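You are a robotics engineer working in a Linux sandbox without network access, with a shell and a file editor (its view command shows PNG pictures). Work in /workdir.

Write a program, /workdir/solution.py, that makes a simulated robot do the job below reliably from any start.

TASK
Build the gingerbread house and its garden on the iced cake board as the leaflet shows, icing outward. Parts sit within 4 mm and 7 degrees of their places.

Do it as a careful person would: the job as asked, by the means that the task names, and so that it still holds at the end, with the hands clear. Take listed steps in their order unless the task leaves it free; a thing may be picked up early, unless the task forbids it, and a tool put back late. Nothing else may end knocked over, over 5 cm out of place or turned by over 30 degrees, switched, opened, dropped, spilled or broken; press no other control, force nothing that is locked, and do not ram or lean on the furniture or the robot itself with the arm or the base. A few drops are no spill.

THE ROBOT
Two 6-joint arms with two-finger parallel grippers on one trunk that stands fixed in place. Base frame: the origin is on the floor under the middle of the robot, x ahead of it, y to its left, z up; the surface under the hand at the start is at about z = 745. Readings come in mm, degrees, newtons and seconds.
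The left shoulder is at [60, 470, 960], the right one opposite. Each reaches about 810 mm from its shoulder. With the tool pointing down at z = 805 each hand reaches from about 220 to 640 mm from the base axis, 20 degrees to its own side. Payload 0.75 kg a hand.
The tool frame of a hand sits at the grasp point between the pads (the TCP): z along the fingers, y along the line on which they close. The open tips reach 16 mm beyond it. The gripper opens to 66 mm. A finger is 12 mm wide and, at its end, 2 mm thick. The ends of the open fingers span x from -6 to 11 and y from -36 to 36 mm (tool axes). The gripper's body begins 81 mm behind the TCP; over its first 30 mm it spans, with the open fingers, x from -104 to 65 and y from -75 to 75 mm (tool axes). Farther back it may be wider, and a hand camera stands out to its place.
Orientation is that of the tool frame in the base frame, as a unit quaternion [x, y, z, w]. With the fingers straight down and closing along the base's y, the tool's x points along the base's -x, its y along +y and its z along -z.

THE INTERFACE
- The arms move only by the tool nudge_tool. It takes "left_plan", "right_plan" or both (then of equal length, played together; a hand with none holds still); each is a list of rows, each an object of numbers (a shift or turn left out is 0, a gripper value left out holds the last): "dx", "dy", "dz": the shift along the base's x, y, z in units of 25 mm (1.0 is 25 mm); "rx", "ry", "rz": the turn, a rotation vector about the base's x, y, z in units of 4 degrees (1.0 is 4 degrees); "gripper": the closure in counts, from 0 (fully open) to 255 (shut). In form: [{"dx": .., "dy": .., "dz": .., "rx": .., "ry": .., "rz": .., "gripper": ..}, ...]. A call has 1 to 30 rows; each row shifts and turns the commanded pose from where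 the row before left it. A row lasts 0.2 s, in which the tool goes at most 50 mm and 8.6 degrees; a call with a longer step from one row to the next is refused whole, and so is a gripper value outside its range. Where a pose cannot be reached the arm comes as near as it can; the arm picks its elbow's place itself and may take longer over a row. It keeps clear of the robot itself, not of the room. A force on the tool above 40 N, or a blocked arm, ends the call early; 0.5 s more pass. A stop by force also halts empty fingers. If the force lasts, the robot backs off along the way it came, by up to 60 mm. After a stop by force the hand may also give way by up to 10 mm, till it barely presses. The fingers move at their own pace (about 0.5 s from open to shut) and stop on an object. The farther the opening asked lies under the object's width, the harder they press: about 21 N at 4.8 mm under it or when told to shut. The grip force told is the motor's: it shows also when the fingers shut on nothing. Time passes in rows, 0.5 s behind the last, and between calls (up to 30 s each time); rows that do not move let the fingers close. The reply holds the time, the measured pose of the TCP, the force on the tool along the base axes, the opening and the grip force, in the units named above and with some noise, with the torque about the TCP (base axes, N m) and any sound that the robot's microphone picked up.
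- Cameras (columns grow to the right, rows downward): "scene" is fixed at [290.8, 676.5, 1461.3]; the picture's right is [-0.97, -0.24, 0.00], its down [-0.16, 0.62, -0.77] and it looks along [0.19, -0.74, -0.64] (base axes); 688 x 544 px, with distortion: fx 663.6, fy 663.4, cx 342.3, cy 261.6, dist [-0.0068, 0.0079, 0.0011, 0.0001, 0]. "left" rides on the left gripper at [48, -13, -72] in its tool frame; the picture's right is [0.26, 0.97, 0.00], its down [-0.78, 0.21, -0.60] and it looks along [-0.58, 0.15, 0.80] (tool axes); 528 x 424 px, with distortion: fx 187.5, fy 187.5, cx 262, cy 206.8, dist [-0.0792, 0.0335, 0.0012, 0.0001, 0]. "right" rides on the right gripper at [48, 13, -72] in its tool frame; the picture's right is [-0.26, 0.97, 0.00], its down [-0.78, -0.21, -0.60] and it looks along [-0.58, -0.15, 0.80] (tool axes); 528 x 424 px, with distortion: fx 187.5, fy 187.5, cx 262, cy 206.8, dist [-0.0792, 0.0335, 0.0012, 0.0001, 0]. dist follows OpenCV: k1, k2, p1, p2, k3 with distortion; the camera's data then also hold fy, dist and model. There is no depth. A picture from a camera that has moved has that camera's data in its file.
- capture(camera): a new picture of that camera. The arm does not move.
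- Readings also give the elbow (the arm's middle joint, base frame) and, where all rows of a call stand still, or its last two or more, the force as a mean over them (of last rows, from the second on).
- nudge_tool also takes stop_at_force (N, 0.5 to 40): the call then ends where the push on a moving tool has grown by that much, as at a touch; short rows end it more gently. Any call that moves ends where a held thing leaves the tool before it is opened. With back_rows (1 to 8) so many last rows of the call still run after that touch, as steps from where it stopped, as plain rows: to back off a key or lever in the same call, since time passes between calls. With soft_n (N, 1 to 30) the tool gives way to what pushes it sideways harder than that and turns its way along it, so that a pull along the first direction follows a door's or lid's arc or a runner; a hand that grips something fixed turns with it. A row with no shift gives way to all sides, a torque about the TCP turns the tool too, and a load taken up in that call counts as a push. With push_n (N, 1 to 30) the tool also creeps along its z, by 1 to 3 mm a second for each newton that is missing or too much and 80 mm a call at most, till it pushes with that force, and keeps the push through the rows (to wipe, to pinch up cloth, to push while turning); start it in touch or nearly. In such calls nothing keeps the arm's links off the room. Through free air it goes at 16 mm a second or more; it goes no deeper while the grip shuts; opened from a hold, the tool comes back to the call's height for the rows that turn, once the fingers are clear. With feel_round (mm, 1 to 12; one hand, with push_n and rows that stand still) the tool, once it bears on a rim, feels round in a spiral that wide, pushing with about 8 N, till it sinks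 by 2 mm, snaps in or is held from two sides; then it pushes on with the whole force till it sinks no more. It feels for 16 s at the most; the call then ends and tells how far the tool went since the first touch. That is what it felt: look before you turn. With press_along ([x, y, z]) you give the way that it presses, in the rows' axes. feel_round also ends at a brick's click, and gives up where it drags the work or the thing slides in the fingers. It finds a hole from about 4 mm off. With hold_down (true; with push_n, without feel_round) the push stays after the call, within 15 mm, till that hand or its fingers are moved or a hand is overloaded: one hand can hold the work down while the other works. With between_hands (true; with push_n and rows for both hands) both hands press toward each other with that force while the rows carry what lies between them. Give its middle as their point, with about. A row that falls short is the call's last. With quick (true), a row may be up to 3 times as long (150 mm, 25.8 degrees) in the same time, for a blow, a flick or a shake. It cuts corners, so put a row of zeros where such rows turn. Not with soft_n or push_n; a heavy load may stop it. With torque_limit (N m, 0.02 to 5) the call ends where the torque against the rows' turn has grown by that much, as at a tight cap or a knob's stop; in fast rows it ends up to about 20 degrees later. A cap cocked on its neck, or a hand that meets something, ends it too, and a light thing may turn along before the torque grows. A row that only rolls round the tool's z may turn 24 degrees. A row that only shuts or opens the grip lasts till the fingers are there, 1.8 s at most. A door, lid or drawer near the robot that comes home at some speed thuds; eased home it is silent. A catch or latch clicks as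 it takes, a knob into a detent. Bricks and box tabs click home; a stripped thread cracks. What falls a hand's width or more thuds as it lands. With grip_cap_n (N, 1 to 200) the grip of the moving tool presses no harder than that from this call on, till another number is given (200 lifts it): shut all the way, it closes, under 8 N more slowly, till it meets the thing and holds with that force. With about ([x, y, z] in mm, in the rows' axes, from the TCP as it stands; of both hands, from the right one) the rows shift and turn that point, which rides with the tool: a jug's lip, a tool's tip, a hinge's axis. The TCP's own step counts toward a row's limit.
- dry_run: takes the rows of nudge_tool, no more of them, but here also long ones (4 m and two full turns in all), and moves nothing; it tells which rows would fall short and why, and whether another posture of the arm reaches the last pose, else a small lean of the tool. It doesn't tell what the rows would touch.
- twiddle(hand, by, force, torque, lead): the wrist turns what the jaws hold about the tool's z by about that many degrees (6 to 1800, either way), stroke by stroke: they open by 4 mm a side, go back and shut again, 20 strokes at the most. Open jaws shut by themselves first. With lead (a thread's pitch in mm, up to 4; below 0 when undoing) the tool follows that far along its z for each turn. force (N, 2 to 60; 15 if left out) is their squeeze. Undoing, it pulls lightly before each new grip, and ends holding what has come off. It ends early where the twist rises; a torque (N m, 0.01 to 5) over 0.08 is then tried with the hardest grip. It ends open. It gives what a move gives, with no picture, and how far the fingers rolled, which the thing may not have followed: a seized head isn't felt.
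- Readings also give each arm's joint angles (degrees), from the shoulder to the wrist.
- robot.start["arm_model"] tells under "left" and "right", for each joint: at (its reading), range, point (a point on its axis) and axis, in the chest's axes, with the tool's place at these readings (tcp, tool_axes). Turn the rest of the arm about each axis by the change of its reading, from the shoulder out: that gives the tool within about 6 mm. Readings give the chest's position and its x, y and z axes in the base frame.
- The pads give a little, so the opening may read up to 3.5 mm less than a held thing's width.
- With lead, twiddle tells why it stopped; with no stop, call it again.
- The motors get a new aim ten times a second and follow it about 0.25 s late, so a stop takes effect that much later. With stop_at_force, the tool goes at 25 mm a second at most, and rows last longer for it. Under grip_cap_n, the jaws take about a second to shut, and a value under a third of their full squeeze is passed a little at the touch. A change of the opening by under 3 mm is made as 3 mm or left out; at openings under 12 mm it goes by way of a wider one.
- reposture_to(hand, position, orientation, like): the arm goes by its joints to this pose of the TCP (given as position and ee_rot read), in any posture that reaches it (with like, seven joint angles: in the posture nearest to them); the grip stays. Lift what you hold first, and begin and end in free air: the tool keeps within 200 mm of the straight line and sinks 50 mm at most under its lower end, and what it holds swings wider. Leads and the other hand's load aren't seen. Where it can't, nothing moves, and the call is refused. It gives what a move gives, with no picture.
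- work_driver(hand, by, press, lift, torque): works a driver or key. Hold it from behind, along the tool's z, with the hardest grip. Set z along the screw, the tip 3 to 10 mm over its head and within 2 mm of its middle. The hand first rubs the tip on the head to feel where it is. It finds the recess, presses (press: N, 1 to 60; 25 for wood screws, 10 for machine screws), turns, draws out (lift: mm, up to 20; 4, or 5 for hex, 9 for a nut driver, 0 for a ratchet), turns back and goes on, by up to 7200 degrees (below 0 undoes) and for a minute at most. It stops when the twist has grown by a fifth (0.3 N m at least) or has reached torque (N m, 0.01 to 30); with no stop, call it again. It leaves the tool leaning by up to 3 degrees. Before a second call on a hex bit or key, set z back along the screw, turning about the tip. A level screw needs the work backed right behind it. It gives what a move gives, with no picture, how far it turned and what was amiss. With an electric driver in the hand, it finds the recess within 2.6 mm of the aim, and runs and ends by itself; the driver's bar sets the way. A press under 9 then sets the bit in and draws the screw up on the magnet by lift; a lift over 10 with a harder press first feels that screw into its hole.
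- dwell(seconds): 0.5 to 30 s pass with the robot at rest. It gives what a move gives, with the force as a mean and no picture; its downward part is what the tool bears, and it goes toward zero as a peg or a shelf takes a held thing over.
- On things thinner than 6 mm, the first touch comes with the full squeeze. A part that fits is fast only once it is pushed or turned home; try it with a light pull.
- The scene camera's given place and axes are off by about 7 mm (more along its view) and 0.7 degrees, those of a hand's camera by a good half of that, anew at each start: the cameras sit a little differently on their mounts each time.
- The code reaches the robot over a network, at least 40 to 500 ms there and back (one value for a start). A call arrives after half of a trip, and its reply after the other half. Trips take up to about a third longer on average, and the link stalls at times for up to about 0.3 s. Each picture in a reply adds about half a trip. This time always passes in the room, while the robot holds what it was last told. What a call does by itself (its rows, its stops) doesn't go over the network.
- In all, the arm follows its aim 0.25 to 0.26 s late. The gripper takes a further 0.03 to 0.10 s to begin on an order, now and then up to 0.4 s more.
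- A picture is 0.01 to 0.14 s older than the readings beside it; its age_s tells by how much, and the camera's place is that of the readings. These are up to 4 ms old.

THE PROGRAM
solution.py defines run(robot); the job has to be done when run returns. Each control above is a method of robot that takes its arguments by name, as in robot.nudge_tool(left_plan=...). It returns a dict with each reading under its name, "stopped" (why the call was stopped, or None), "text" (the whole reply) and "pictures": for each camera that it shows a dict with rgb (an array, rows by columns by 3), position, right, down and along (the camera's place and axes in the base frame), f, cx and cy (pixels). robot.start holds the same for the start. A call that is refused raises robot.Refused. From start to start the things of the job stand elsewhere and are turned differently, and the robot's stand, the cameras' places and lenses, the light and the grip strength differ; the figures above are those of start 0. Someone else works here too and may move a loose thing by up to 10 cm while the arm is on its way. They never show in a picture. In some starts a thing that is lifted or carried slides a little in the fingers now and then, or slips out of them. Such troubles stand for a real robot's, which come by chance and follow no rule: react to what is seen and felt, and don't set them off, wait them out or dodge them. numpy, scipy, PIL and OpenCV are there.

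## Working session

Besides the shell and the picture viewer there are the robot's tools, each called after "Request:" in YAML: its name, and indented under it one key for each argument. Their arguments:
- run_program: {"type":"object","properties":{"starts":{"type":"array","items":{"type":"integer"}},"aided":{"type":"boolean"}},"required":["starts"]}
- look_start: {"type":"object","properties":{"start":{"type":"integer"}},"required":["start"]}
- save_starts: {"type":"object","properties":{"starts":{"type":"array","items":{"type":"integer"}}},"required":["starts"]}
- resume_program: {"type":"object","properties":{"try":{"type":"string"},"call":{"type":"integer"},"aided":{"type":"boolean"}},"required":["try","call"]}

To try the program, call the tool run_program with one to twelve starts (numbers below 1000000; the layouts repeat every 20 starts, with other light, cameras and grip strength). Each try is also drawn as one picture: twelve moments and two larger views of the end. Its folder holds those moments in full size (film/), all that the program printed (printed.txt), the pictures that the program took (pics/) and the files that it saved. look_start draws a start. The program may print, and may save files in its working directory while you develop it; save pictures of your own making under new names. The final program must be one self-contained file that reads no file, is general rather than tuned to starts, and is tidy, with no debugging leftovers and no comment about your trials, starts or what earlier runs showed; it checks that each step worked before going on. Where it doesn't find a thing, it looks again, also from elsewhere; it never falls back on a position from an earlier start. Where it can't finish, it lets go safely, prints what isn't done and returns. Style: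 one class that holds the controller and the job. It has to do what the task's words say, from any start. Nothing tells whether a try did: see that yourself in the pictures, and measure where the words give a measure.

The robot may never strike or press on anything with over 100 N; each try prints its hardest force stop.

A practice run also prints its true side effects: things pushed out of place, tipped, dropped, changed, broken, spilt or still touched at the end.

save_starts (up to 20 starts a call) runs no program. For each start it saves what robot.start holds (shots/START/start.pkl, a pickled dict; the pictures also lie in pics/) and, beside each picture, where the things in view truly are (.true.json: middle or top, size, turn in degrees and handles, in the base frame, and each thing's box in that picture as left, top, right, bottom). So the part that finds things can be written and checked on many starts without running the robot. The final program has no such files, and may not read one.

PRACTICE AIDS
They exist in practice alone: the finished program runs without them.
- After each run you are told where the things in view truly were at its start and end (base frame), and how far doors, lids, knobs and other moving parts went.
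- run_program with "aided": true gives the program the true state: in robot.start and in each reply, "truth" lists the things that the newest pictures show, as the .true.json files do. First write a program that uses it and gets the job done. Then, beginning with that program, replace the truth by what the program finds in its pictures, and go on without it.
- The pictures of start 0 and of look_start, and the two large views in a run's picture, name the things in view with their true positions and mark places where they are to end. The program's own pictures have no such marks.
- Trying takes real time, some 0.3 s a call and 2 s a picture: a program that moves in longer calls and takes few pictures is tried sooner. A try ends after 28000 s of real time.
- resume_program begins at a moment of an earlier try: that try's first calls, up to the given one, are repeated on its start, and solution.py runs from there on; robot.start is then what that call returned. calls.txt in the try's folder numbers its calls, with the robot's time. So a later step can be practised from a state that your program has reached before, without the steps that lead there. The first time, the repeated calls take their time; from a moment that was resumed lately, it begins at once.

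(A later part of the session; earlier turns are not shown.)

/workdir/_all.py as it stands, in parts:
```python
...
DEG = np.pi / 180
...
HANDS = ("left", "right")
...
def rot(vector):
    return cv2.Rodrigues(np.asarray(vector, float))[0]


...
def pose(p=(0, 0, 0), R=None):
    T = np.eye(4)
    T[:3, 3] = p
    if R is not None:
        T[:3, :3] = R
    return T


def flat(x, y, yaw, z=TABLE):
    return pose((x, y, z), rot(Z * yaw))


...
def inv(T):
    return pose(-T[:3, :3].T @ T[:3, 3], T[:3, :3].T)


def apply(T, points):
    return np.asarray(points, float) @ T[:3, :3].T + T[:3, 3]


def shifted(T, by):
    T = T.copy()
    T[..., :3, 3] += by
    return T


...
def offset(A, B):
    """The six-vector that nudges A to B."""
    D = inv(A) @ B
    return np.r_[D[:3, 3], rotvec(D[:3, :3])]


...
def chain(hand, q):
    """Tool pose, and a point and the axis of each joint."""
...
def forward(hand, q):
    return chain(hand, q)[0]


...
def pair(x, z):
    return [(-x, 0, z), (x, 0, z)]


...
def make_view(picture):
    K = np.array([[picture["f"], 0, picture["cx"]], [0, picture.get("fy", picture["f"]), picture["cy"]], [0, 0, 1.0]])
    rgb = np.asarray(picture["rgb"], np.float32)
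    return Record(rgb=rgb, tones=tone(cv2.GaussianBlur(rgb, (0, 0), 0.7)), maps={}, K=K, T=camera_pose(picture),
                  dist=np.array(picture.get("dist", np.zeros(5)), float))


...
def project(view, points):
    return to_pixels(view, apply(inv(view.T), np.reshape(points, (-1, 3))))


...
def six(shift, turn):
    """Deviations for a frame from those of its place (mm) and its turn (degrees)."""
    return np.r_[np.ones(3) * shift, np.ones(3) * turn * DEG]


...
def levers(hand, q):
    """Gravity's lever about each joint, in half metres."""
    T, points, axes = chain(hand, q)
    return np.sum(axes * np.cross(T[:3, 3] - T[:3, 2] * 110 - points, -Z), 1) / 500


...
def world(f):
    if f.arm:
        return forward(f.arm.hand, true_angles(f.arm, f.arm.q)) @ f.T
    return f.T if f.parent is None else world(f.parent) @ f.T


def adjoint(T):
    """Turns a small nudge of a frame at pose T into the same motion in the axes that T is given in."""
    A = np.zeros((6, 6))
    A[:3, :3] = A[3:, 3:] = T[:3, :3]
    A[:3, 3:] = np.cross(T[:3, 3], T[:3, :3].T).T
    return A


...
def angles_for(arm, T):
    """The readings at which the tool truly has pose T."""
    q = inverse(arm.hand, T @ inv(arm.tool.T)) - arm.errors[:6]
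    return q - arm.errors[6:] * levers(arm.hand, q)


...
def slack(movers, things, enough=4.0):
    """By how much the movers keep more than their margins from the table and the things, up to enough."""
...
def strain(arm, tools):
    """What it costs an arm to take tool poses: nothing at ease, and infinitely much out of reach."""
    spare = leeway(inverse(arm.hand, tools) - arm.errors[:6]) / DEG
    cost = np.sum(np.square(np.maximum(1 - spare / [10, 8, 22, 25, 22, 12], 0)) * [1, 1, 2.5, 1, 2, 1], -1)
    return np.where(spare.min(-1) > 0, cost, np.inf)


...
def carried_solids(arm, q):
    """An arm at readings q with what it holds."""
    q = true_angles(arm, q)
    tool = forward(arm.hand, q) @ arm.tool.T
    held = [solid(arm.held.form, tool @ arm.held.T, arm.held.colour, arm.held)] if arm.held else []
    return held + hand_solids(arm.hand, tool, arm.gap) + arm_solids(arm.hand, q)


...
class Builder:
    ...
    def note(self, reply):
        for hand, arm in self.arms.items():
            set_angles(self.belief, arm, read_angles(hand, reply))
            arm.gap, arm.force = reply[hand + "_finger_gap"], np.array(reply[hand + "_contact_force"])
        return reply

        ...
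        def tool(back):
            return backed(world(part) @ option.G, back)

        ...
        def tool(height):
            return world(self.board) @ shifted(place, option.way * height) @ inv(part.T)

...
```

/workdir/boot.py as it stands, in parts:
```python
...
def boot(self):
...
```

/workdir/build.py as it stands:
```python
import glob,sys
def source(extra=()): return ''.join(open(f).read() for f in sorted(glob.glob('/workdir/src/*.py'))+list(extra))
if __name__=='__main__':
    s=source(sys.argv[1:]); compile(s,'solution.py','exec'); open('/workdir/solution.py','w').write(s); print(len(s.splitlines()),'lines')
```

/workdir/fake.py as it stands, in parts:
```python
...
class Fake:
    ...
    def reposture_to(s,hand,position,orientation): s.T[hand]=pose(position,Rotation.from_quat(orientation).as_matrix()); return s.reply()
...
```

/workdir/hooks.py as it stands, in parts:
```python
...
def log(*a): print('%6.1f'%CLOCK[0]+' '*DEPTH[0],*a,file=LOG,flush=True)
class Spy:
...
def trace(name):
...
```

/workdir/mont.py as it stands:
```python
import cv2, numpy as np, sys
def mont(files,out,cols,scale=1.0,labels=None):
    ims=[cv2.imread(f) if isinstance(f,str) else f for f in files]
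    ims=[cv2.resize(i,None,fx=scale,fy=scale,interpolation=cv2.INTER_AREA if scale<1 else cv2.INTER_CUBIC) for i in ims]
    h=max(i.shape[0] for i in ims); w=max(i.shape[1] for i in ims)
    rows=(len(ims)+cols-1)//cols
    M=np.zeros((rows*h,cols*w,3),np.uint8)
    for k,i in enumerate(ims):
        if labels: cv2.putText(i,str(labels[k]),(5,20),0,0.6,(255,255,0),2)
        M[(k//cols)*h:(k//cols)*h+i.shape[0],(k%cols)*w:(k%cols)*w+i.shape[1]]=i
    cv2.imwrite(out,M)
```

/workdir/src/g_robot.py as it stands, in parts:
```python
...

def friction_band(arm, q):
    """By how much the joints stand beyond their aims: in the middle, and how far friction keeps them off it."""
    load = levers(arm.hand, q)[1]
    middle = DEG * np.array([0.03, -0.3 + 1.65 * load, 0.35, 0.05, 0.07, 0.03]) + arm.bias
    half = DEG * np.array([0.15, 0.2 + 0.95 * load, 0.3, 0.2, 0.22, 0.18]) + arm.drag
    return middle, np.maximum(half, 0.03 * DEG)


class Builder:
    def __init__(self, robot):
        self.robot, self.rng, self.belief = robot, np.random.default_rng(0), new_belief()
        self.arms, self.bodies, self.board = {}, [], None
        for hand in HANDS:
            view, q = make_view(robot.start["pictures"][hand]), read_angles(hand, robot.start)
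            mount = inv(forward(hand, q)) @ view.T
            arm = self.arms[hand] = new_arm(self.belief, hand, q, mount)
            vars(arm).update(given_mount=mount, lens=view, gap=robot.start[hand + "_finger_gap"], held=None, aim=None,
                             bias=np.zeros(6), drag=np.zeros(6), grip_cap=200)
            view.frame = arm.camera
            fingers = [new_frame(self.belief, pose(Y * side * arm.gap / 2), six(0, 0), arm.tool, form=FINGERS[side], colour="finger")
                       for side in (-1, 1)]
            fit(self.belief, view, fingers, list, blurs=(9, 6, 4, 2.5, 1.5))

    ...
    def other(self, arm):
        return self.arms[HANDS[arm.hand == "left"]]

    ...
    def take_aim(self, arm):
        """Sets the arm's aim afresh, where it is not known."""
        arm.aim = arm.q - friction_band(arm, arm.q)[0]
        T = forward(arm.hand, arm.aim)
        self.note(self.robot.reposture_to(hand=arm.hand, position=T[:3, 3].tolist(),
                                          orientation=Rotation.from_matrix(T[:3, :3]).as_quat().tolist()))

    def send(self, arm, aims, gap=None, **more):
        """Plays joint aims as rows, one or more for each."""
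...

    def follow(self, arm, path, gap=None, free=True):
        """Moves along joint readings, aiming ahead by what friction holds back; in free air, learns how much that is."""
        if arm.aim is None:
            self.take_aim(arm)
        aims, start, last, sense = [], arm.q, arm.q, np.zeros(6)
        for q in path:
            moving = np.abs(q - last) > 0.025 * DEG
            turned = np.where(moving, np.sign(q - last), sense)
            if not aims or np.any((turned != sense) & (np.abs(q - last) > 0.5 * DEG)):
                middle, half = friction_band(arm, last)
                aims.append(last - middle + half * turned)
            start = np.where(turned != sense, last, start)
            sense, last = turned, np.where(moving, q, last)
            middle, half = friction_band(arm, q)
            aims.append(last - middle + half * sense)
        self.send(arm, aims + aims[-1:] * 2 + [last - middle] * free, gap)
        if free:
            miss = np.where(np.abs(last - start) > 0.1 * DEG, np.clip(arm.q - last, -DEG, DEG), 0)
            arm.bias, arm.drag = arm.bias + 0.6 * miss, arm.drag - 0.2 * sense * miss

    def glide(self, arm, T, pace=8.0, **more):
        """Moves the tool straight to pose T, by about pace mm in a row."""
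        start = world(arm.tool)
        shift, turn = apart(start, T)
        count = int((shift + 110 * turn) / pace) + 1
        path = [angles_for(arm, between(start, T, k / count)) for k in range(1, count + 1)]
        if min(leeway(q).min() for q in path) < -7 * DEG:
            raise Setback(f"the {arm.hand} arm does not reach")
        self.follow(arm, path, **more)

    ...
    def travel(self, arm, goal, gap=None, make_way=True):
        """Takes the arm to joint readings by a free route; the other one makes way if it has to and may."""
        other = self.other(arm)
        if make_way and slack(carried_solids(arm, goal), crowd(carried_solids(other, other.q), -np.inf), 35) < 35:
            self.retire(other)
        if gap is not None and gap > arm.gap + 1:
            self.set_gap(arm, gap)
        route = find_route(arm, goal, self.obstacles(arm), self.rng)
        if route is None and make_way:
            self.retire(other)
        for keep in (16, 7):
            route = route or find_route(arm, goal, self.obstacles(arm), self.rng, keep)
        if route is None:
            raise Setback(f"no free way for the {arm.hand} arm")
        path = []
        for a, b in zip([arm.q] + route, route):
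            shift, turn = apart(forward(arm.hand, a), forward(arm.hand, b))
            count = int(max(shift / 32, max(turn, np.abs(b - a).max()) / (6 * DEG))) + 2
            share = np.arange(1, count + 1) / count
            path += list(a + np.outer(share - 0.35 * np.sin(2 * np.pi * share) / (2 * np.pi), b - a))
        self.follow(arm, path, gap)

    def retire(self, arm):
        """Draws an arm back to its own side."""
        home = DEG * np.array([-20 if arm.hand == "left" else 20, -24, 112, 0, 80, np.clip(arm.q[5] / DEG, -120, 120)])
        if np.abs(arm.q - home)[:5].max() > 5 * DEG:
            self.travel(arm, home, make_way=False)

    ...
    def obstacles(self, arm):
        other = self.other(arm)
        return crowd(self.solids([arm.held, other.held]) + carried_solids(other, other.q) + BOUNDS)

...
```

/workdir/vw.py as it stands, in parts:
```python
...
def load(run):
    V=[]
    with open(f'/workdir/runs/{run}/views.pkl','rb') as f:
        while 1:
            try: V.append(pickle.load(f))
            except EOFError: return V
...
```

View /workdir/v/o.png

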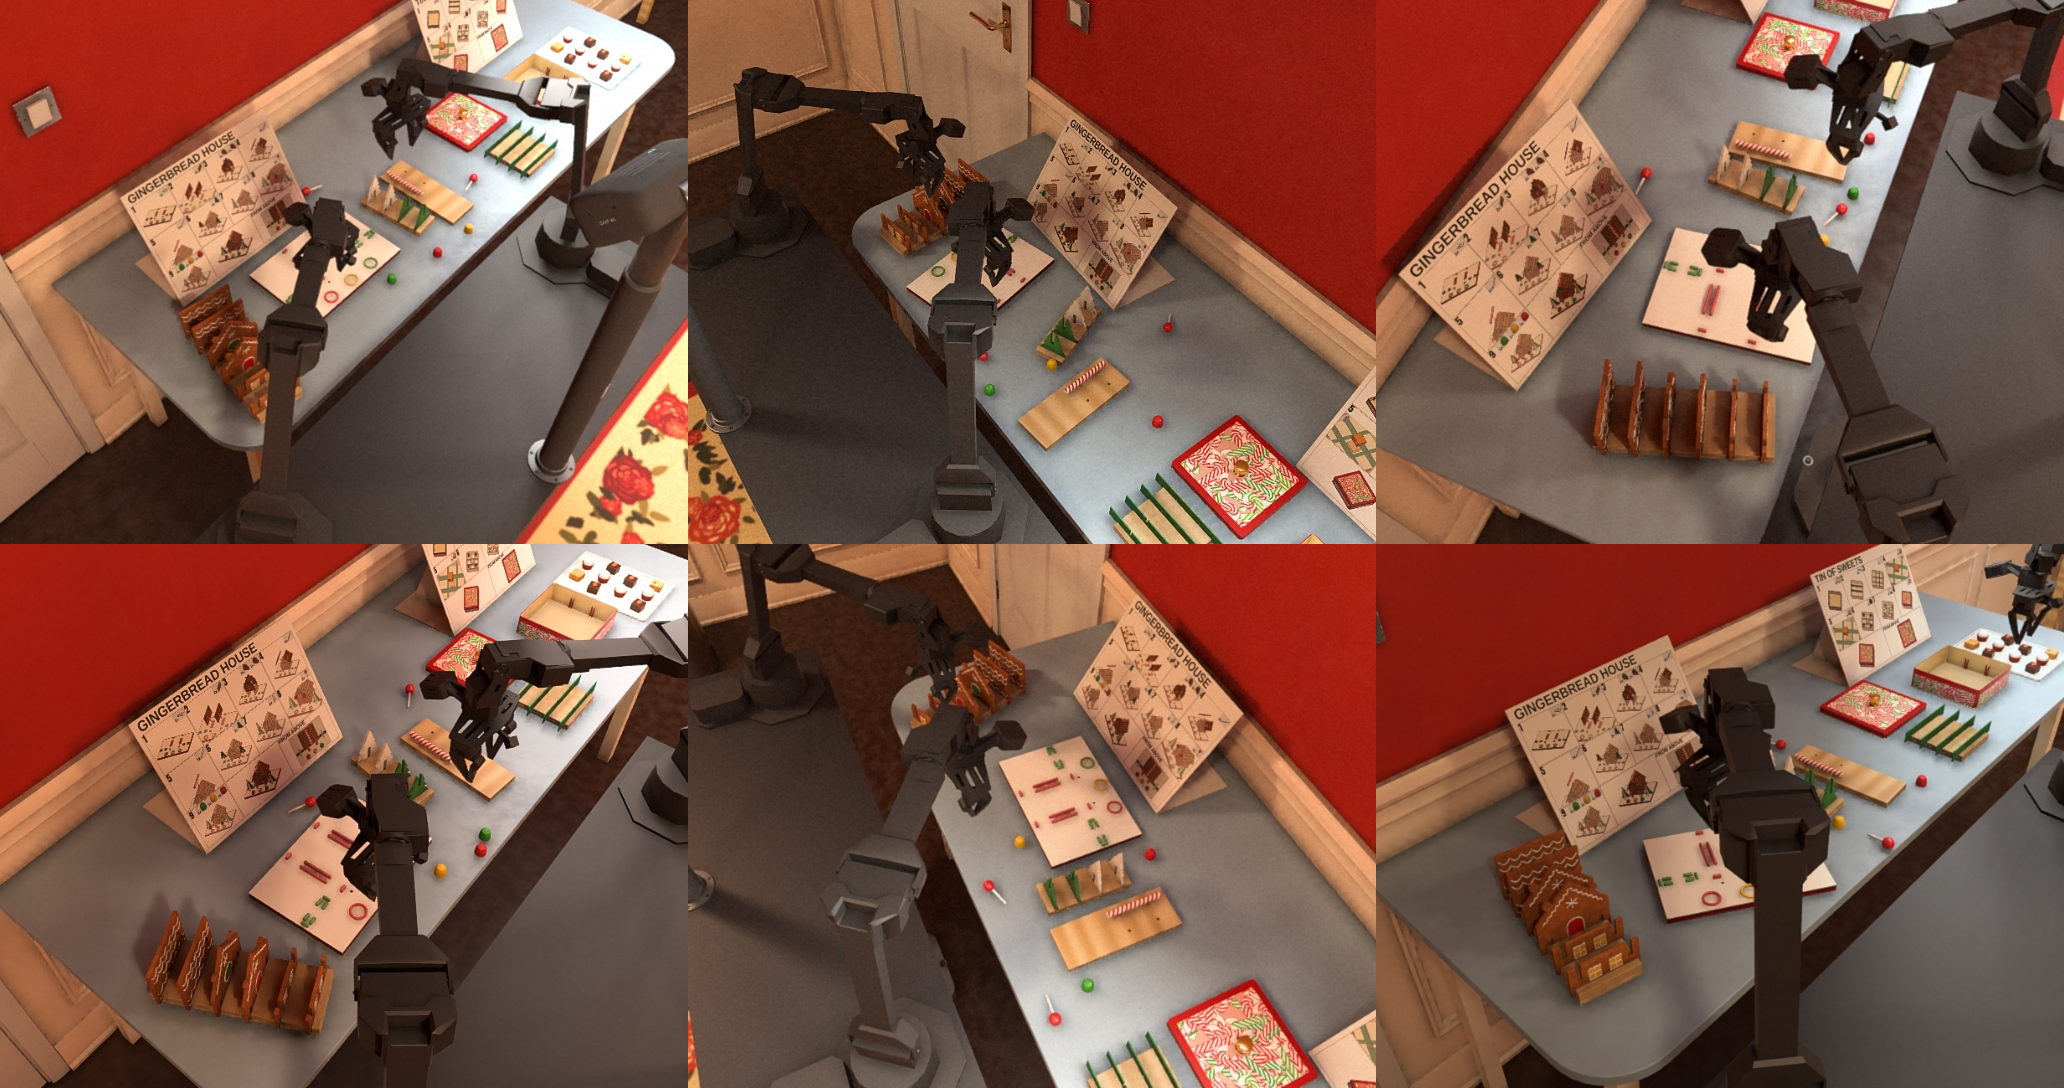

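```bash
cd /workdir && cat > t18.py <<'EOF'
from dev import *
from scipy.optimize import least_squares
C={5:[(384,117),(489,204),(429,308),(340,220)],6:[(23,280),(195,101),(275,218),(137,390)],11:[(127,172),(290,67),(371,182),(207,309)],14:[(443,47),(559,166),(473,270),(386,149)]}
V={s:make_view(pickle.load(open(f'shots/{s}/start.pkl','rb'))['pictures']['scene']) for s in C}
def res(x):
    W,H,L=x[:3]; r=[]
    for i,s in enumerate(C):
        T=flat(x[3+3*i],x[4+3*i],x[5+3*i]*DEG)@pose(R=rot(X*L*DEG))
        r.append((project(V[s],apply(T,[(-W/2,H,0),(W/2,H,0),(W/2,0,0),(-W/2,0,0)]))-C[s]).ravel())
    return np.concatenate(r)
r=least_squares(res,[420,300,55]+[700,0,-90]*4); print(r.x,np.abs(r.fun).mean())
EOF
python t18.py
```

```text
[428.91 299.51  58.91 642.77  11.62 -92.48 697.3  100.81 -98.41 744.83 -71.95 -93.12 743.6   73.62 -87.02] 3.982913312301817
```

```bash
cd /workdir && python - <<'EOF'
import re
p='src/g_robot.py'; s=open(p).read()
a=s.index('def friction_band'); b=s.index('class Builder')
s=s[:a]+'''AIM_NOISE = six(0.45, 0.15)
BAND_DOUBT = DEG * np.array([0.03, 0.1, 0.12, 0.1, 0.12, 0.08, 0.02, 0.07, 0.06, 0.05, 0.06, 0.05])


def friction_band(arm, q):
    """By how much the joints stand beyond their aims: in the middle, and how far friction keeps them off it."""
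    load = levers(arm.hand, q)
    middle = np.array([0, -0.24, 0.3, 0, 0, 0]) + load * [0, 1.67, 0, 2.3, 3, 0]
    half = np.array([0.16, 0.33, 0.3, 0.2, 0.22, 0.17]) + np.abs(load) * [0, 0.85, 0, 0, 0, 0]
    return middle * DEG + arm.band[:6], np.maximum(half * DEG + arm.band[6:], 0.03 * DEG)


def tool_jacobian(hand, q):
    """How the tool is nudged by each joint."""
    T, points, axes = chain(hand, q)
    return adjoint(inv(T)) @ np.c_[np.cross(points, axes), axes].T


def joint_scatter(arm):
    """The covariance of the motors' aims."""
    A = np.linalg.inv(tool_jacobian(arm.hand, arm.q)) * AIM_NOISE
    return A @ A.T + np.eye(6) * (0.03 * DEG) ** 2


def learn_band(arm, start, miss, sense):
    """Corrects the friction band by what the joints that slid in that sense missed."""
    keep = np.exp(-np.linalg.norm(arm.q - start) / (30 * DEG))
    arm.band, P = arm.band * keep, arm.band_P * keep ** 2 + np.diag(BAND_DOUBT ** 2) * (1.01 - keep ** 2)
    slid = sense != 0
    H = np.c_[np.eye(6), -np.diag(sense)][slid]
    gain = P @ H.T @ np.linalg.inv(H @ P @ H.T + joint_scatter(arm)[slid][:, slid])
    arm.band, arm.band_P = arm.band + gain @ np.clip(miss[slid], -0.6 * DEG, 0.6 * DEG), P - gain @ H @ P


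def gauge(tool, points, way):
    """Turns a nudge of the tool into the errors that count: those of points that ride with it, less so along way."""
    across = (np.eye(3) - 0.65 * np.outer(way, way)) @ tool[:3, :3] / np.sqrt(len(points))
    return np.vstack([across @ adjoint(pose(-p))[:3] for p in points] + [np.eye(6)[3:] * 22])


def fine_step(arm, T, W):
    """The joint steps toward pose T, of only those joints that do more good than their scatter does harm."""
    A, error, scatter = W @ tool_jacobian(arm.hand, arm.q), W @ offset(world(arm.tool), T), joint_scatter(arm)
    steps = []
    for used in list(itertools.product((0, 1), repeat=6))[1:]:
        B = A * used
        step = np.linalg.solve(B.T @ B + np.eye(6) * 25, B.T @ error)
        steps.append((np.sum(np.square(error - B @ step)) + np.trace(B @ scatter @ B.T), step))
    return min(steps, key=lambda pair: pair[0])[1]


'''+s[b:]
s=s.replace("bias=np.zeros(6), drag=np.zeros(6), grip_cap=200","band=np.zeros(12), band_P=np.diag(BAND_DOUBT ** 2), grip_cap=200")
a=s.index('    def follow'); b=s.index('    def glide')
s=s[:a]+'''    def follow(self, arm, path, gap=None, free=True, learn=True):
        """Moves along joint readings, aiming ahead by what friction holds back; in free air, learns how much that is."""
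        if arm.aim is None:
            self.take_aim(arm)
        first = start = last = arm.q
        aims, sense = [], np.zeros(6)
        for q in path:
            moving = np.abs(q - last) > 0.025 * DEG
            turned = np.where(moving, np.sign(q - last), sense)
            if len(path) > 1 and (not aims or np.any((turned != sense) & (np.abs(q - last) > 0.5 * DEG))):
                middle, half = friction_band(arm, last)
                aims.append(last - middle + half * turned)
            start = np.where(turned != sense, last, start)
            sense, last = turned, np.where(moving, q, last)
            middle, half = friction_band(arm, q)
            aims.append(last - middle + half * sense)
        self.send(arm, aims + (aims[-1:] * 2 + [last - middle]) * free, gap)
        learn_band(arm, first, arm.q - last, sense * (np.abs(last - start) > 0.05 * DEG) * learn)

'''+s[b:]
open(p,'w').write(s)
EOF
sed -i 's/self.follow(arm, path, gap)$/self.follow(arm, path, gap, learn=False)/' src/g_robot.py
cat > exp.py <<'EOF'
def run(robot):
    b=Builder(Spy(robot)); s=boot(b); D=[]; rng=np.random.default_rng(s); pts=np.array([[40,0,45.],[-40,0,45.]])
    def step(a,T,tag,free):
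        W=gauge(world(a.tool),pts,Z); q0=a.q; dq=fine_step(a,T,W); band=a.band.copy()
        b.follow(a,[a.q+dq],free=free); e=apply(world(a.tool),pts)-apply(T,pts)
        D.append(dict(tag=tag,hand=a.hand,q0=q0,dq=dq,q=a.q,band=band,e=e,free=free,n=np.linalg.norm(W@offset(world(a.tool),T)))); return D[-1]['n']
    try:
        for hand in HANDS:
            a=b.arms[hand]; b.retire(b.other(a)); k=0
            while k<7:
                tilt=rng.uniform(0,60)*DEG; az=rng.uniform(-1.3,1.3)+(-.8 if hand=='left' else .8)
                T=pose(rng.uniform((380,-100,880),(540,100,900)),rot(Z*az)@rot(Y*(np.pi-tilt))@rot(Z*rng.uniform(-3,3)))
                if strain(a,T)>2 or slack(carried_solids(a,angles_for(a,T)),b.obstacles(a),40)<40: continue
                k+=1; free=bool(k%2); b.travel(a,angles_for(a,T))
                for r in range(2):
                    T=shifted(T,rng.normal(0,2,3))
                    for i in range(5):
                        if step(a,T,i,free)<.7: break
                    for i in range(2): T=shifted(T,-Z*3); step(a,T,10+i,free)
    except Exception: log(traceback.format_exc())
    pickle.dump(D,open('D.pkl','wb'))
EOF
python build.py hooks.py boot.py exp.py && OMP_NUM_THREADS=1 python fake.py 9 | tail -3; tail -5 /tmp/fake/log.txt
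```

```text
1745 lines
 141.4 #72 travel right 
 153.3 #79 travel right 
 163.4 #86 travel right 
 184.0 #94 travel right 
 193.9 #101 travel right 
```

Request:
run_program:
  starts: [9,5,16]
  aided: true

```text
start 9: the program ran to its end; ended at 289 s after 184 calls; force stops 0; side effects: none; picture: runs/011_start9/film.png
truly, at the start (base frame, mm): iced cake board middle [431.0, -3.0, 756.0], turned 2.0 degrees; gingerbread wall middle [339.0, 282.0, 782.0], turned -95.0 degrees; door gable middle [443.0, 272.0, 817.0], turned -95.0 degrees; gingerbread roof panel middle [546.0, 262.0, 803.0], turned -95.0 degrees; gingerbread wall middle [391.0, 277.0, 782.0], turned -95.0 degrees; window gable middle [495.0, 267.0, 817.0], turned -95.0 degrees; gingerbread roof panel middle [598.0, 257.0, 803.0], turned -95.0 degrees; green tree cookie middle [447.0, -259.0, 788.0], turned -95.0 degrees; white tree cookie middle [547.0, -268.0, 796.0], turned -95.0 degrees; green tree cookie middle [497.0, -263.0, 788.0], turned -95.0 degrees; white tree cookie middle [597.0, -272.0, 796.0], turned -95.0 degrees; peppermint stick middle [486.0, -352.0, 768.0], turned -91.0 degrees; lollipop middle [551.0, -175.0, 753.0], turned -134.0 degrees; lollipop middle [337.0, -477.0, 753.0], turned -152.0 degrees; red gumdrop middle [409.0, -164.0, 756.0], turned 53.0 degrees; yellow gumdrop middle [300.0, -279.0, 756.0], turned -28.0 degrees
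truly, at the end (base frame, mm): iced cake board middle [431.0, -3.0, 756.0], turned 2.0 degrees; gingerbread wall middle [339.0, 282.0, 782.0], turned -95.0 degrees; door gable middle [443.0, 272.0, 817.0], turned -95.0 degrees; gingerbread roof panel middle [546.0, 262.0, 803.0], turned -95.0 degrees; gingerbread wall middle [391.0, 277.0, 782.0], turned -95.0 degrees; window gable middle [495.0, 267.0, 817.0], turned -95.0 degrees; gingerbread roof panel middle [598.0, 257.0, 803.0], turned -95.0 degrees; green tree cookie middle [447.0, -259.0, 788.0], turned -95.0 degrees; white tree cookie middle [547.0, -268.0, 796.0], turned -95.0 degrees; green tree cookie middle [497.0, -263.0, 788.0], turned -95.0 degrees; white tree cookie middle [597.0, -272.0, 796.0], turned -95.0 degrees; peppermint stick middle [486.0, -352.0, 768.0], turned -91.0 degrees; lollipop middle [551.0, -175.0, 753.0], turned -134.0 degrees; lollipop middle [337.0, -477.0, 753.0], turned -152.0 degrees; red gumdrop middle [409.0, -164.0, 756.0], turned 53.0 degrees; yellow gumdrop middle [300.0, -279.0, 756.0], turned -28.0 degrees

start 5: the program ran to its end; ended at 329 s after 183 calls; force stops 0; side effects: none; picture: runs/011_start5/film.png
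truly, at the start (base frame, mm): iced cake board middle [452.0, 86.0, 756.0], turned -167.0 degrees; gingerbread wall middle [338.0, 312.0, 782.0], turned -84.0 degrees; door gable middle [442.0, 322.0, 817.0], turned -84.0 degrees; gingerbread roof panel middle [545.0, 332.0, 803.0], turned -84.0 degrees; gingerbread wall middle [390.0, 317.0, 782.0], turned -84.0 degrees; window gable middle [493.0, 327.0, 817.0], turned -84.0 degrees; gingerbread roof panel middle [597.0, 337.0, 803.0], turned -84.0 degrees; green tree cookie middle [448.0, -212.0, 788.0], turned -68.0 degrees; white tree cookie middle [541.0, -175.0, 796.0], turned -68.0 degrees; green tree cookie middle [495.0, -194.0, 788.0], turned -68.0 degrees; white tree cookie middle [588.0, -157.0, 796.0], turned -68.0 degrees; peppermint stick middle [457.0, -315.0, 768.0], turned -85.0 degrees; lollipop middle [724.0, -302.0, 753.0], turned -52.0 degrees; lollipop middle [300.0, -113.0, 753.0], turned 41.0 degrees; red gumdrop middle [518.0, -486.0, 756.0], turned 142.0 degrees; yellow gumdrop middle [426.0, -238.0, 756.0], turned 127.0 degrees
truly, at the end (base frame, mm): iced cake board middle [452.0, 86.0, 756.0], turned -167.0 degrees; gingerbread wall middle [338.0, 312.0, 782.0], turned -84.0 degrees; door gable middle [442.0, 322.0, 817.0], turned -84.0 degrees; gingerbread roof panel middle [545.0, 332.0, 803.0], turned -84.0 degrees; gingerbread wall middle [390.0, 317.0, 782.0], turned -84.0 degrees; window gable middle [493.0, 327.0, 817.0], turned -84.0 degrees; gingerbread roof panel middle [597.0, 337.0, 803.0], turned -84.0 degrees; green tree cookie middle [448.0, -212.0, 788.0], turned -68.0 degrees; white tree cookie middle [541.0, -175.0, 796.0], turned -68.0 degrees; green tree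 cookie middle [495.0, -194.0, 788.0], turned -68.0 degrees; white tree cookie middle [588.0, -157.0, 796.0], turned -68.0 degrees; peppermint stick middle [457.0, -315.0, 768.0], turned -85.0 degrees; lollipop middle [724.0, -302.0, 753.0], turned -52.0 degrees; lollipop middle [300.0, -113.0, 753.0], turned 41.0 degrees; red gumdrop middle [518.0, -486.0, 756.0], turned 142.0 degrees; yellow gumdrop middle [426.0, -238.0, 756.0], turned 127.0 degrees

start 16: the program ran to its end; ended at 285 s after 158 calls; force stops 0; side effects: none; picture: runs/011_start16/film.png
truly, at the start (base frame, mm): iced cake board middle [480.0, 22.0, 756.0], turned 164.0 degrees; gingerbread wall middle [368.0, 271.0, 782.0], turned -69.0 degrees; door gable middle [465.0, 309.0, 817.0], turned -69.0 degrees; gingerbread roof panel middle [562.0, 347.0, 803.0], turned -69.0 degrees; gingerbread wall middle [416.0, 290.0, 782.0], turned -69.0 degrees; window gable middle [513.0, 328.0, 817.0], turned -69.0 degrees; gingerbread roof panel middle [610.0, 366.0, 803.0], turned -69.0 degrees; green tree cookie middle [442.0, -182.0, 788.0], turned -95.0 degrees; white tree cookie middle [541.0, -191.0, 796.0], turned -95.0 degrees; green tree cookie middle [492.0, -186.0, 788.0], turned -95.0 degrees; white tree cookie middle [591.0, -195.0, 796.0], turned -95.0 degrees; peppermint stick middle [571.0, -279.0, 768.0], turned -89.0 degrees; lollipop middle [349.0, -194.0, 753.0], turned -133.0 degrees; lollipop middle [331.0, -284.0, 753.0], turned -168.0 degrees; red gumdrop middle [654.0, -222.0, 756.0], turned 30.0 degrees; yellow gumdrop middle [328.0, -358.0, 756.0], turned -63.0 degrees
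truly, at the end (base frame, mm): iced cake board middle [480.0, 22.0, 756.0], turned 164.0 degrees; gingerbread wall middle [368.0, 271.0, 782.0], turned -69.0 degrees; door gable middle [465.0, 309.0, 817.0], turned -69.0 degrees; gingerbread roof panel middle [562.0, 347.0, 803.0], turned -69.0 degrees; gingerbread wall middle [416.0, 290.0, 782.0], turned -69.0 degrees; window gable middle [513.0, 328.0, 817.0], turned -69.0 degrees; gingerbread roof panel middle [610.0, 366.0, 803.0], turned -69.0 degrees; green tree cookie middle [442.0, -182.0, 788.0], turned -95.0 degrees; white tree cookie middle [541.0, -191.0, 796.0], turned -95.0 degrees; green tree cookie middle [492.0, -186.0, 788.0], turned -95.0 degrees; white tree cookie middle [591.0, -195.0, 796.0], turned -95.0 degrees; peppermint stick middle [571.0, -279.0, 768.0], turned -89.0 degrees; lollipop middle [349.0, -194.0, 753.0], turned -133.0 degrees; lollipop middle [331.0, -284.0, 753.0], turned -168.0 degrees; red gumdrop middle [654.0, -222.0, 756.0], turned 30.0 degrees; yellow gumdrop middle [328.0, -358.0, 756.0], turned -63.0 degrees
```

```bash
cd /workdir; cat > t19.py <<'EOF'
from dev import *
D=sum([pickle.load(open(f,'rb')) for f in glob.glob('runs/011*/D.pkl')],[])
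for free in (True,False):
    for tag in (0,1,2,3,4,10,11):
        d=[x for x in D if x['tag']==tag and x['free']==free]
        if not d: continue
        lat=np.array([np.linalg.norm(x['e'][:,:2],axis=1).max() for x in d]); z=np.array([x['e'][:,2].mean() for x in d])
        print(free,tag,len(d),'lat med %.2f p90 %.2f max %.2f | z mean %.2f sd %.2f'%(np.median(lat),np.percentile(lat,90),lat.max(),z.mean(),z.std()),'used',np.mean([np.abs(x['dq'])>.025*DEG for x in d],0))
for j in range(6):
    d=[x for x in D if abs(x['dq'][j])>.1*DEG]; s=np.array([np.sign(x['dq'][j]) for x in d]); L=np.array([levers(x['hand'],x['q'])[j] for x in d])
    miss=np.array([(x['q']-x['q0']-x['dq'])[j] for x in d])/DEG; m=miss+np.array([x['band'][j]-np.sign(x['dq'][j])*x['band'][6+j] for x in d])/DEG
    A=np.c_[np.ones(len(s)),L,-s,-s*np.abs(L),-s*np.array([x['free'] for x in d]),-s*np.array([min(abs(x['dq'][j])/DEG,1) for x in d])]; c=np.linalg.lstsq(A,m,rcond=None)[0]
    u=np.array([(x['q']-x['q0'])[j] for x in D if abs(x['dq'][j])<.025*DEG])/DEG
    print(j,len(d),'miss sd %.3f static %.3f fit %.3f'%(miss.std(),m.std(),(m-A@c).std()),c,'L',L.min().round(2),L.max().round(2),'unused sd %.3f'%u.std())
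EOF
python t19.py
```

```text
True 0 48 lat med 1.25 p90 1.81 max 2.99 | z mean -0.12 sd 1.24 used [0.6  0.98 0.98 0.67 0.81 0.67]
True 1 41 lat med 0.71 p90 1.74 max 3.76 | z mean 0.46 sd 1.87 used [0.37 0.71 0.73 0.37 0.68 0.56]
True 2 25 lat med 0.97 p90 2.04 max 2.70 | z mean 0.32 sd 1.36 used [0.28 0.68 0.76 0.36 0.8  0.56]
True 3 20 lat med 0.87 p90 1.58 max 2.37 | z mean 0.35 sd 1.95 used [0.2 0.7 0.7 0.3 0.7 0.6]
True 4 16 lat med 0.81 p90 1.57 max 2.10 | z mean 0.55 sd 1.18 used [0.19 0.75 0.75 0.31 0.88 0.69]
True 10 48 lat med 0.83 p90 1.43 max 1.91 | z mean 0.30 sd 1.51 used [0.17 0.96 0.83 0.27 0.73 0.38]
True 11 48 lat med 0.88 p90 1.73 max 2.94 | z mean -0.36 sd 2.05 used [0.21 0.96 0.79 0.46 0.81 0.6 ]
False 0 36 lat med 1.28 p90 2.71 max 5.24 | z mean 0.44 sd 2.63 used [0.69 0.89 0.89 0.72 0.83 0.81]
False 1 31 lat med 1.22 p90 2.50 max 5.45 | z mean 0.22 sd 2.64 used [0.45 0.68 0.77 0.48 0.74 0.61]
False 2 24 lat med 1.22 p90 2.35 max 3.22 | z mean -0.22 sd 1.34 used [0.46 0.79 0.96 0.58 0.79 0.71]
False 3 22 lat med 1.08 p90 1.61 max 2.52 | z mean 0.37 sd 1.64 used [0.27 0.73 0.73 0.32 0.77 0.41]
False 4 19 lat med 0.82 p90 1.90 max 2.53 | z mean 0.74 sd 1.87 used [0.21 0.74 0.84 0.37 0.68 0.53]
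False 10 36 lat med 0.75 p90 2.22 max 2.79 | z mean 0.47 sd 2.17 used [0.11 0.94 0.72 0.22 0.69 0.44]
False 11 36 lat med 0.92 p90 1.99 max 2.60 | z mean 0.53 sd 1.82 used [0.19 0.89 0.83 0.33 0.72 0.5 ]
0 87 miss sd 0.101 static 0.117 fit 0.109 [-0.02  0.    0.04  0.    0.    0.02] L 0.0 0.0 unused sd 0.036
1 317 miss sd 0.217 static 0.242 fit 0.228 [-0.37  0.34  0.12 -0.12 -0.08  0.22] L 0.92 1.28 unused sd 0.074
2 318 miss sd 0.441 static 0.456 fit 0.400 [ 1.01 -1.65  0.67 -0.85 -0.26  0.26] L 0.53 0.7 unused sd 0.346
3 157 miss sd 0.318 static 0.324 fit 0.316 [ 0.05 -0.16 -0.09  0.67  0.03  0.17] L -0.12 0.13 unused sd 0.195
4 304 miss sd 0.282 static 0.292 fit 0.283 [ 0.02  0.03  0.07 -0.2  -0.15  0.05] L -0.06 0.13 unused sd 0.159
5 228 miss sd 0.322 static 0.330 fit 0.318 [-0.02 -0.   -0.1   0.    0.11  0.2 ] L -0.0 0.0 unused sd 0.242
```

```bash
cd /workdir && cat > exp.py <<'EOF'
def run(robot):
    b=Builder(Spy(robot)); s=boot(b); D=[]; rng=np.random.default_rng(s); pts=np.array([[40,0,45.],[-40,0,45.]])
    def go(a,aim):
        T=forward(a.hand,aim); a.aim=aim
        return b.note(b.robot.reposture_to(hand=a.hand,position=T[:3,3].tolist(),orientation=Rotation.from_matrix(T[:3,:3]).as_quat().tolist()))
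    def step(a,T,tag,free):
        W=gauge(world(a.tool),pts,Z); q0=a.q; dq=fine_step(a,T,W); band=a.band.copy()
        sense=np.sign(dq)*(np.abs(dq)>.025*DEG); q=q0+dq*abs(sense); mid,half=friction_band(a,q)
        go(a,q-mid+half*sense); learn_band(a,q0,a.q-q,sense*(np.abs(dq)>.05*DEG))
        if free: go(a,a.q-friction_band(a,q)[0])
        e=apply(world(a.tool),pts)-apply(T,pts)
        D.append(dict(tag=tag,hand=a.hand,q0=q0,dq=dq,q=a.q,band=band,e=e,free=free,n=np.linalg.norm(W@offset(world(a.tool),T)))); return D[-1]['n']
    try:
        if s==9:
            a=b.arms['right']; b.retire(b.other(a)); b.travel(a,DEG*np.array([40,35,62,10,70,20])); base=a.q-friction_band(a,a.q)[0]
            for mode in ('rep','nudge'):
              for j,amp in ((1,.02),(1,.1),(1,.5),(1,1.),(1,1.6),(0,.5),(5,.6),(5,.1),(4,.6),(2,.7)):
                for i in range(8):
                    aim=base+np.eye(6)[j]*amp*DEG*(-1)**i
                    if mode=='rep': o=go(a,aim)
                    else: b.send(a,[aim]); o=b.robot.last
                    D.append(((mode,j,amp),o['time_s'],(a.q-base)/DEG,o['right_contact_force']))
        else:
          for hand in HANDS:
            a=b.arms[hand]; b.retire(b.other(a)); k=0
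            while k<6:
                tilt=rng.uniform(0,60)*DEG; az=rng.uniform(-1.3,1.3)+(-.8 if hand=='left' else .8)
                T=pose(rng.uniform((380,-100,880),(540,100,900)),rot(Z*az)@rot(Y*(np.pi-tilt))@rot(Z*rng.uniform(-3,3)))
                if strain(a,T)>2 or slack(carried_solids(a,angles_for(a,T)),b.obstacles(a),40)<40: continue
                k+=1; free=k%3==0; b.travel(a,angles_for(a,T))
                for r in range(2):
                    T=shifted(T,rng.normal(0,2,3))
                    for i in range(5):
                        if step(a,T,i,free)<.7: break
                    for i in range(2): T=shifted(T,-Z*3); step(a,T,10+i,free)
    except Exception: log(traceback.format_exc())
    pickle.dump(D,open('D.pkl','wb'))
EOF
python build.py hooks.py boot.py exp.py
```

```text
1761 lines
```

Request:
run_program:
  starts: [9,5,16]
  aided: true

```text
start 9: the program ran to its end; ended at 141 s after 164 calls; force stops 0; side effects: none; picture: runs/012_start9/film.png
truly, at the start (base frame, mm): iced cake board middle [431.0, -3.0, 756.0], turned 2.0 degrees; gingerbread wall middle [339.0, 282.0, 782.0], turned -95.0 degrees; door gable middle [443.0, 272.0, 817.0], turned -95.0 degrees; gingerbread roof panel middle [546.0, 262.0, 803.0], turned -95.0 degrees; gingerbread wall middle [391.0, 277.0, 782.0], turned -95.0 degrees; window gable middle [495.0, 267.0, 817.0], turned -95.0 degrees; gingerbread roof panel middle [598.0, 257.0, 803.0], turned -95.0 degrees; green tree cookie middle [447.0, -259.0, 788.0], turned -95.0 degrees; white tree cookie middle [547.0, -268.0, 796.0], turned -95.0 degrees; green tree cookie middle [497.0, -263.0, 788.0], turned -95.0 degrees; white tree cookie middle [597.0, -272.0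, 796.0], turned -95.0 degrees; peppermint stick middle [486.0, -352.0, 768.0], turned -91.0 degrees; lollipop middle [551.0, -175.0, 753.0], turned -134.0 degrees; lollipop middle [337.0, -477.0, 753.0], turned -152.0 degrees; red gumdrop middle [409.0, -164.0, 756.0], turned 53.0 degrees; yellow gumdrop middle [300.0, -279.0, 756.0], turned -28.0 degrees
truly, at the end (base frame, mm): iced cake board middle [431.0, -3.0, 756.0], turned 2.0 degrees; gingerbread wall middle [339.0, 282.0, 782.0], turned -95.0 degrees; door gable middle [443.0, 272.0, 817.0], turned -95.0 degrees; gingerbread roof panel middle [546.0, 262.0, 803.0], turned -95.0 degrees; gingerbread wall middle [391.0, 277.0, 782.0], turned -95.0 degrees; window gable middle [495.0, 267.0, 817.0], turned -95.0 degrees; gingerbread roof panel middle [598.0, 257.0, 803.0], turned -95.0 degrees; green tree cookie middle [447.0, -259.0, 788.0], turned -95.0 degrees; white tree cookie middle [547.0, -268.0, 796.0], turned -95.0 degrees; green tree cookie middle [497.0, -263.0, 788.0], turned -95.0 degrees; white tree cookie middle [597.0, -272.0, 796.0], turned -95.0 degrees; peppermint stick middle [486.0, -352.0, 768.0], turned -91.0 degrees; lollipop middle [551.0, -175.0, 753.0], turned -134.0 degrees; lollipop middle [337.0, -477.0, 753.0], turned -152.0 degrees; red gumdrop middle [409.0, -164.0, 756.0], turned 53.0 degrees; yellow gumdrop middle [300.0, -279.0, 756.0], turned -28.0 degrees

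start 5: the program ran to its end; ended at 265 s after 176 calls; force stops 0; side effects: none; picture: runs/012_start5/film.png
truly, at the start (base frame, mm): iced cake board middle [452.0, 86.0, 756.0], turned -167.0 degrees; gingerbread wall middle [338.0, 312.0, 782.0], turned -84.0 degrees; door gable middle [442.0, 322.0, 817.0], turned -84.0 degrees; gingerbread roof panel middle [545.0, 332.0, 803.0], turned -84.0 degrees; gingerbread wall middle [390.0, 317.0, 782.0], turned -84.0 degrees; window gable middle [493.0, 327.0, 817.0], turned -84.0 degrees; gingerbread roof panel middle [597.0, 337.0, 803.0], turned -84.0 degrees; green tree cookie middle [448.0, -212.0, 788.0], turned -68.0 degrees; white tree cookie middle [541.0, -175.0, 796.0], turned -68.0 degrees; green tree cookie middle [495.0, -194.0, 788.0], turned -68.0 degrees; white tree cookie middle [588.0, -157.0, 796.0], turned -68.0 degrees; peppermint stick middle [457.0, -315.0, 768.0], turned -85.0 degrees; lollipop middle [724.0, -302.0, 753.0], turned -52.0 degrees; lollipop middle [300.0, -113.0, 753.0], turned 41.0 degrees; red gumdrop middle [518.0, -486.0, 756.0], turned 142.0 degrees; yellow gumdrop middle [426.0, -238.0, 756.0], turned 127.0 degrees
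truly, at the end (base frame, mm): iced cake board middle [452.0, 86.0, 756.0], turned -167.0 degrees; gingerbread wall middle [338.0, 312.0, 782.0], turned -84.0 degrees; door gable middle [442.0, 322.0, 817.0], turned -84.0 degrees; gingerbread roof panel middle [545.0, 332.0, 803.0], turned -84.0 degrees; gingerbread wall middle [390.0, 317.0, 782.0], turned -84.0 degrees; window gable middle [493.0, 327.0, 817.0], turned -84.0 degrees; gingerbread roof panel middle [597.0, 337.0, 803.0], turned -84.0 degrees; green tree cookie middle [448.0, -212.0, 788.0], turned -68.0 degrees; white tree cookie middle [541.0, -175.0, 796.0], turned -68.0 degrees; green tree cookie middle [495.0, -194.0, 788.0], turned -68.0 degrees; white tree cookie middle [588.0, -157.0, 796.0], turned -68.0 degrees; peppermint stick middle [457.0, -315.0, 768.0], turned -85.0 degrees; lollipop middle [724.0, -302.0, 753.0], turned -52.0 degrees; lollipop middle [300.0, -113.0, 753.0], turned 41.0 degrees; red gumdrop middle [518.0, -486.0, 756.0], turned 142.0 degrees; yellow gumdrop middle [426.0, -238.0, 756.0], turned 127.0 degrees

start 16: the program ran to its end; ended at 240 s after 164 calls; force stops 0; side effects: none; picture: runs/012_start16/film.png
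truly, at the start (base frame, mm): iced cake board middle [480.0, 22.0, 756.0], turned 164.0 degrees; gingerbread wall middle [368.0, 271.0, 782.0], turned -69.0 degrees; door gable middle [465.0, 309.0, 817.0], turned -69.0 degrees; gingerbread roof panel middle [562.0, 347.0, 803.0], turned -69.0 degrees; gingerbread wall middle [416.0, 290.0, 782.0], turned -69.0 degrees; window gable middle [513.0, 328.0, 817.0], turned -69.0 degrees; gingerbread roof panel middle [610.0, 366.0, 803.0], turned -69.0 degrees; green tree cookie middle [442.0, -182.0, 788.0], turned -95.0 degrees; white tree cookie middle [541.0, -191.0, 796.0], turned -95.0 degrees; green tree cookie middle [492.0, -186.0, 788.0], turned -95.0 degrees; white tree cookie middle [591.0, -195.0, 796.0], turned -95.0 degrees; peppermint stick middle [571.0, -279.0, 768.0], turned -89.0 degrees; lollipop middle [349.0, -194.0, 753.0], turned -133.0 degrees; lollipop middle [331.0, -284.0, 753.0], turned -168.0 degrees; red gumdrop middle [654.0, -222.0, 756.0], turned 30.0 degrees; yellow gumdrop middle [328.0, -358.0, 756.0], turned -63.0 degrees
truly, at the end (base frame, mm): iced cake board middle [480.0, 22.0, 756.0], turned 164.0 degrees; gingerbread wall middle [368.0, 271.0, 782.0], turned -69.0 degrees; door gable middle [465.0, 309.0, 817.0], turned -69.0 degrees; gingerbread roof panel middle [562.0, 347.0, 803.0], turned -69.0 degrees; gingerbread wall middle [416.0, 290.0, 782.0], turned -69.0 degrees; window gable middle [513.0, 328.0, 817.0], turned -69.0 degrees; gingerbread roof panel middle [610.0, 366.0, 803.0], turned -69.0 degrees; green tree cookie middle [442.0, -182.0, 788.0], turned -95.0 degrees; white tree cookie middle [541.0, -191.0, 796.0], turned -95.0 degrees; green tree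 cookie middle [492.0, -186.0, 788.0], turned -95.0 degrees; white tree cookie middle [591.0, -195.0, 796.0], turned -95.0 degrees; peppermint stick middle [571.0, -279.0, 768.0], turned -89.0 degrees; lollipop middle [349.0, -194.0, 753.0], turned -133.0 degrees; lollipop middle [331.0, -284.0, 753.0], turned -168.0 degrees; red gumdrop middle [654.0, -222.0, 756.0], turned 30.0 degrees; yellow gumdrop middle [328.0, -358.0, 756.0], turned -63.0 degrees
```

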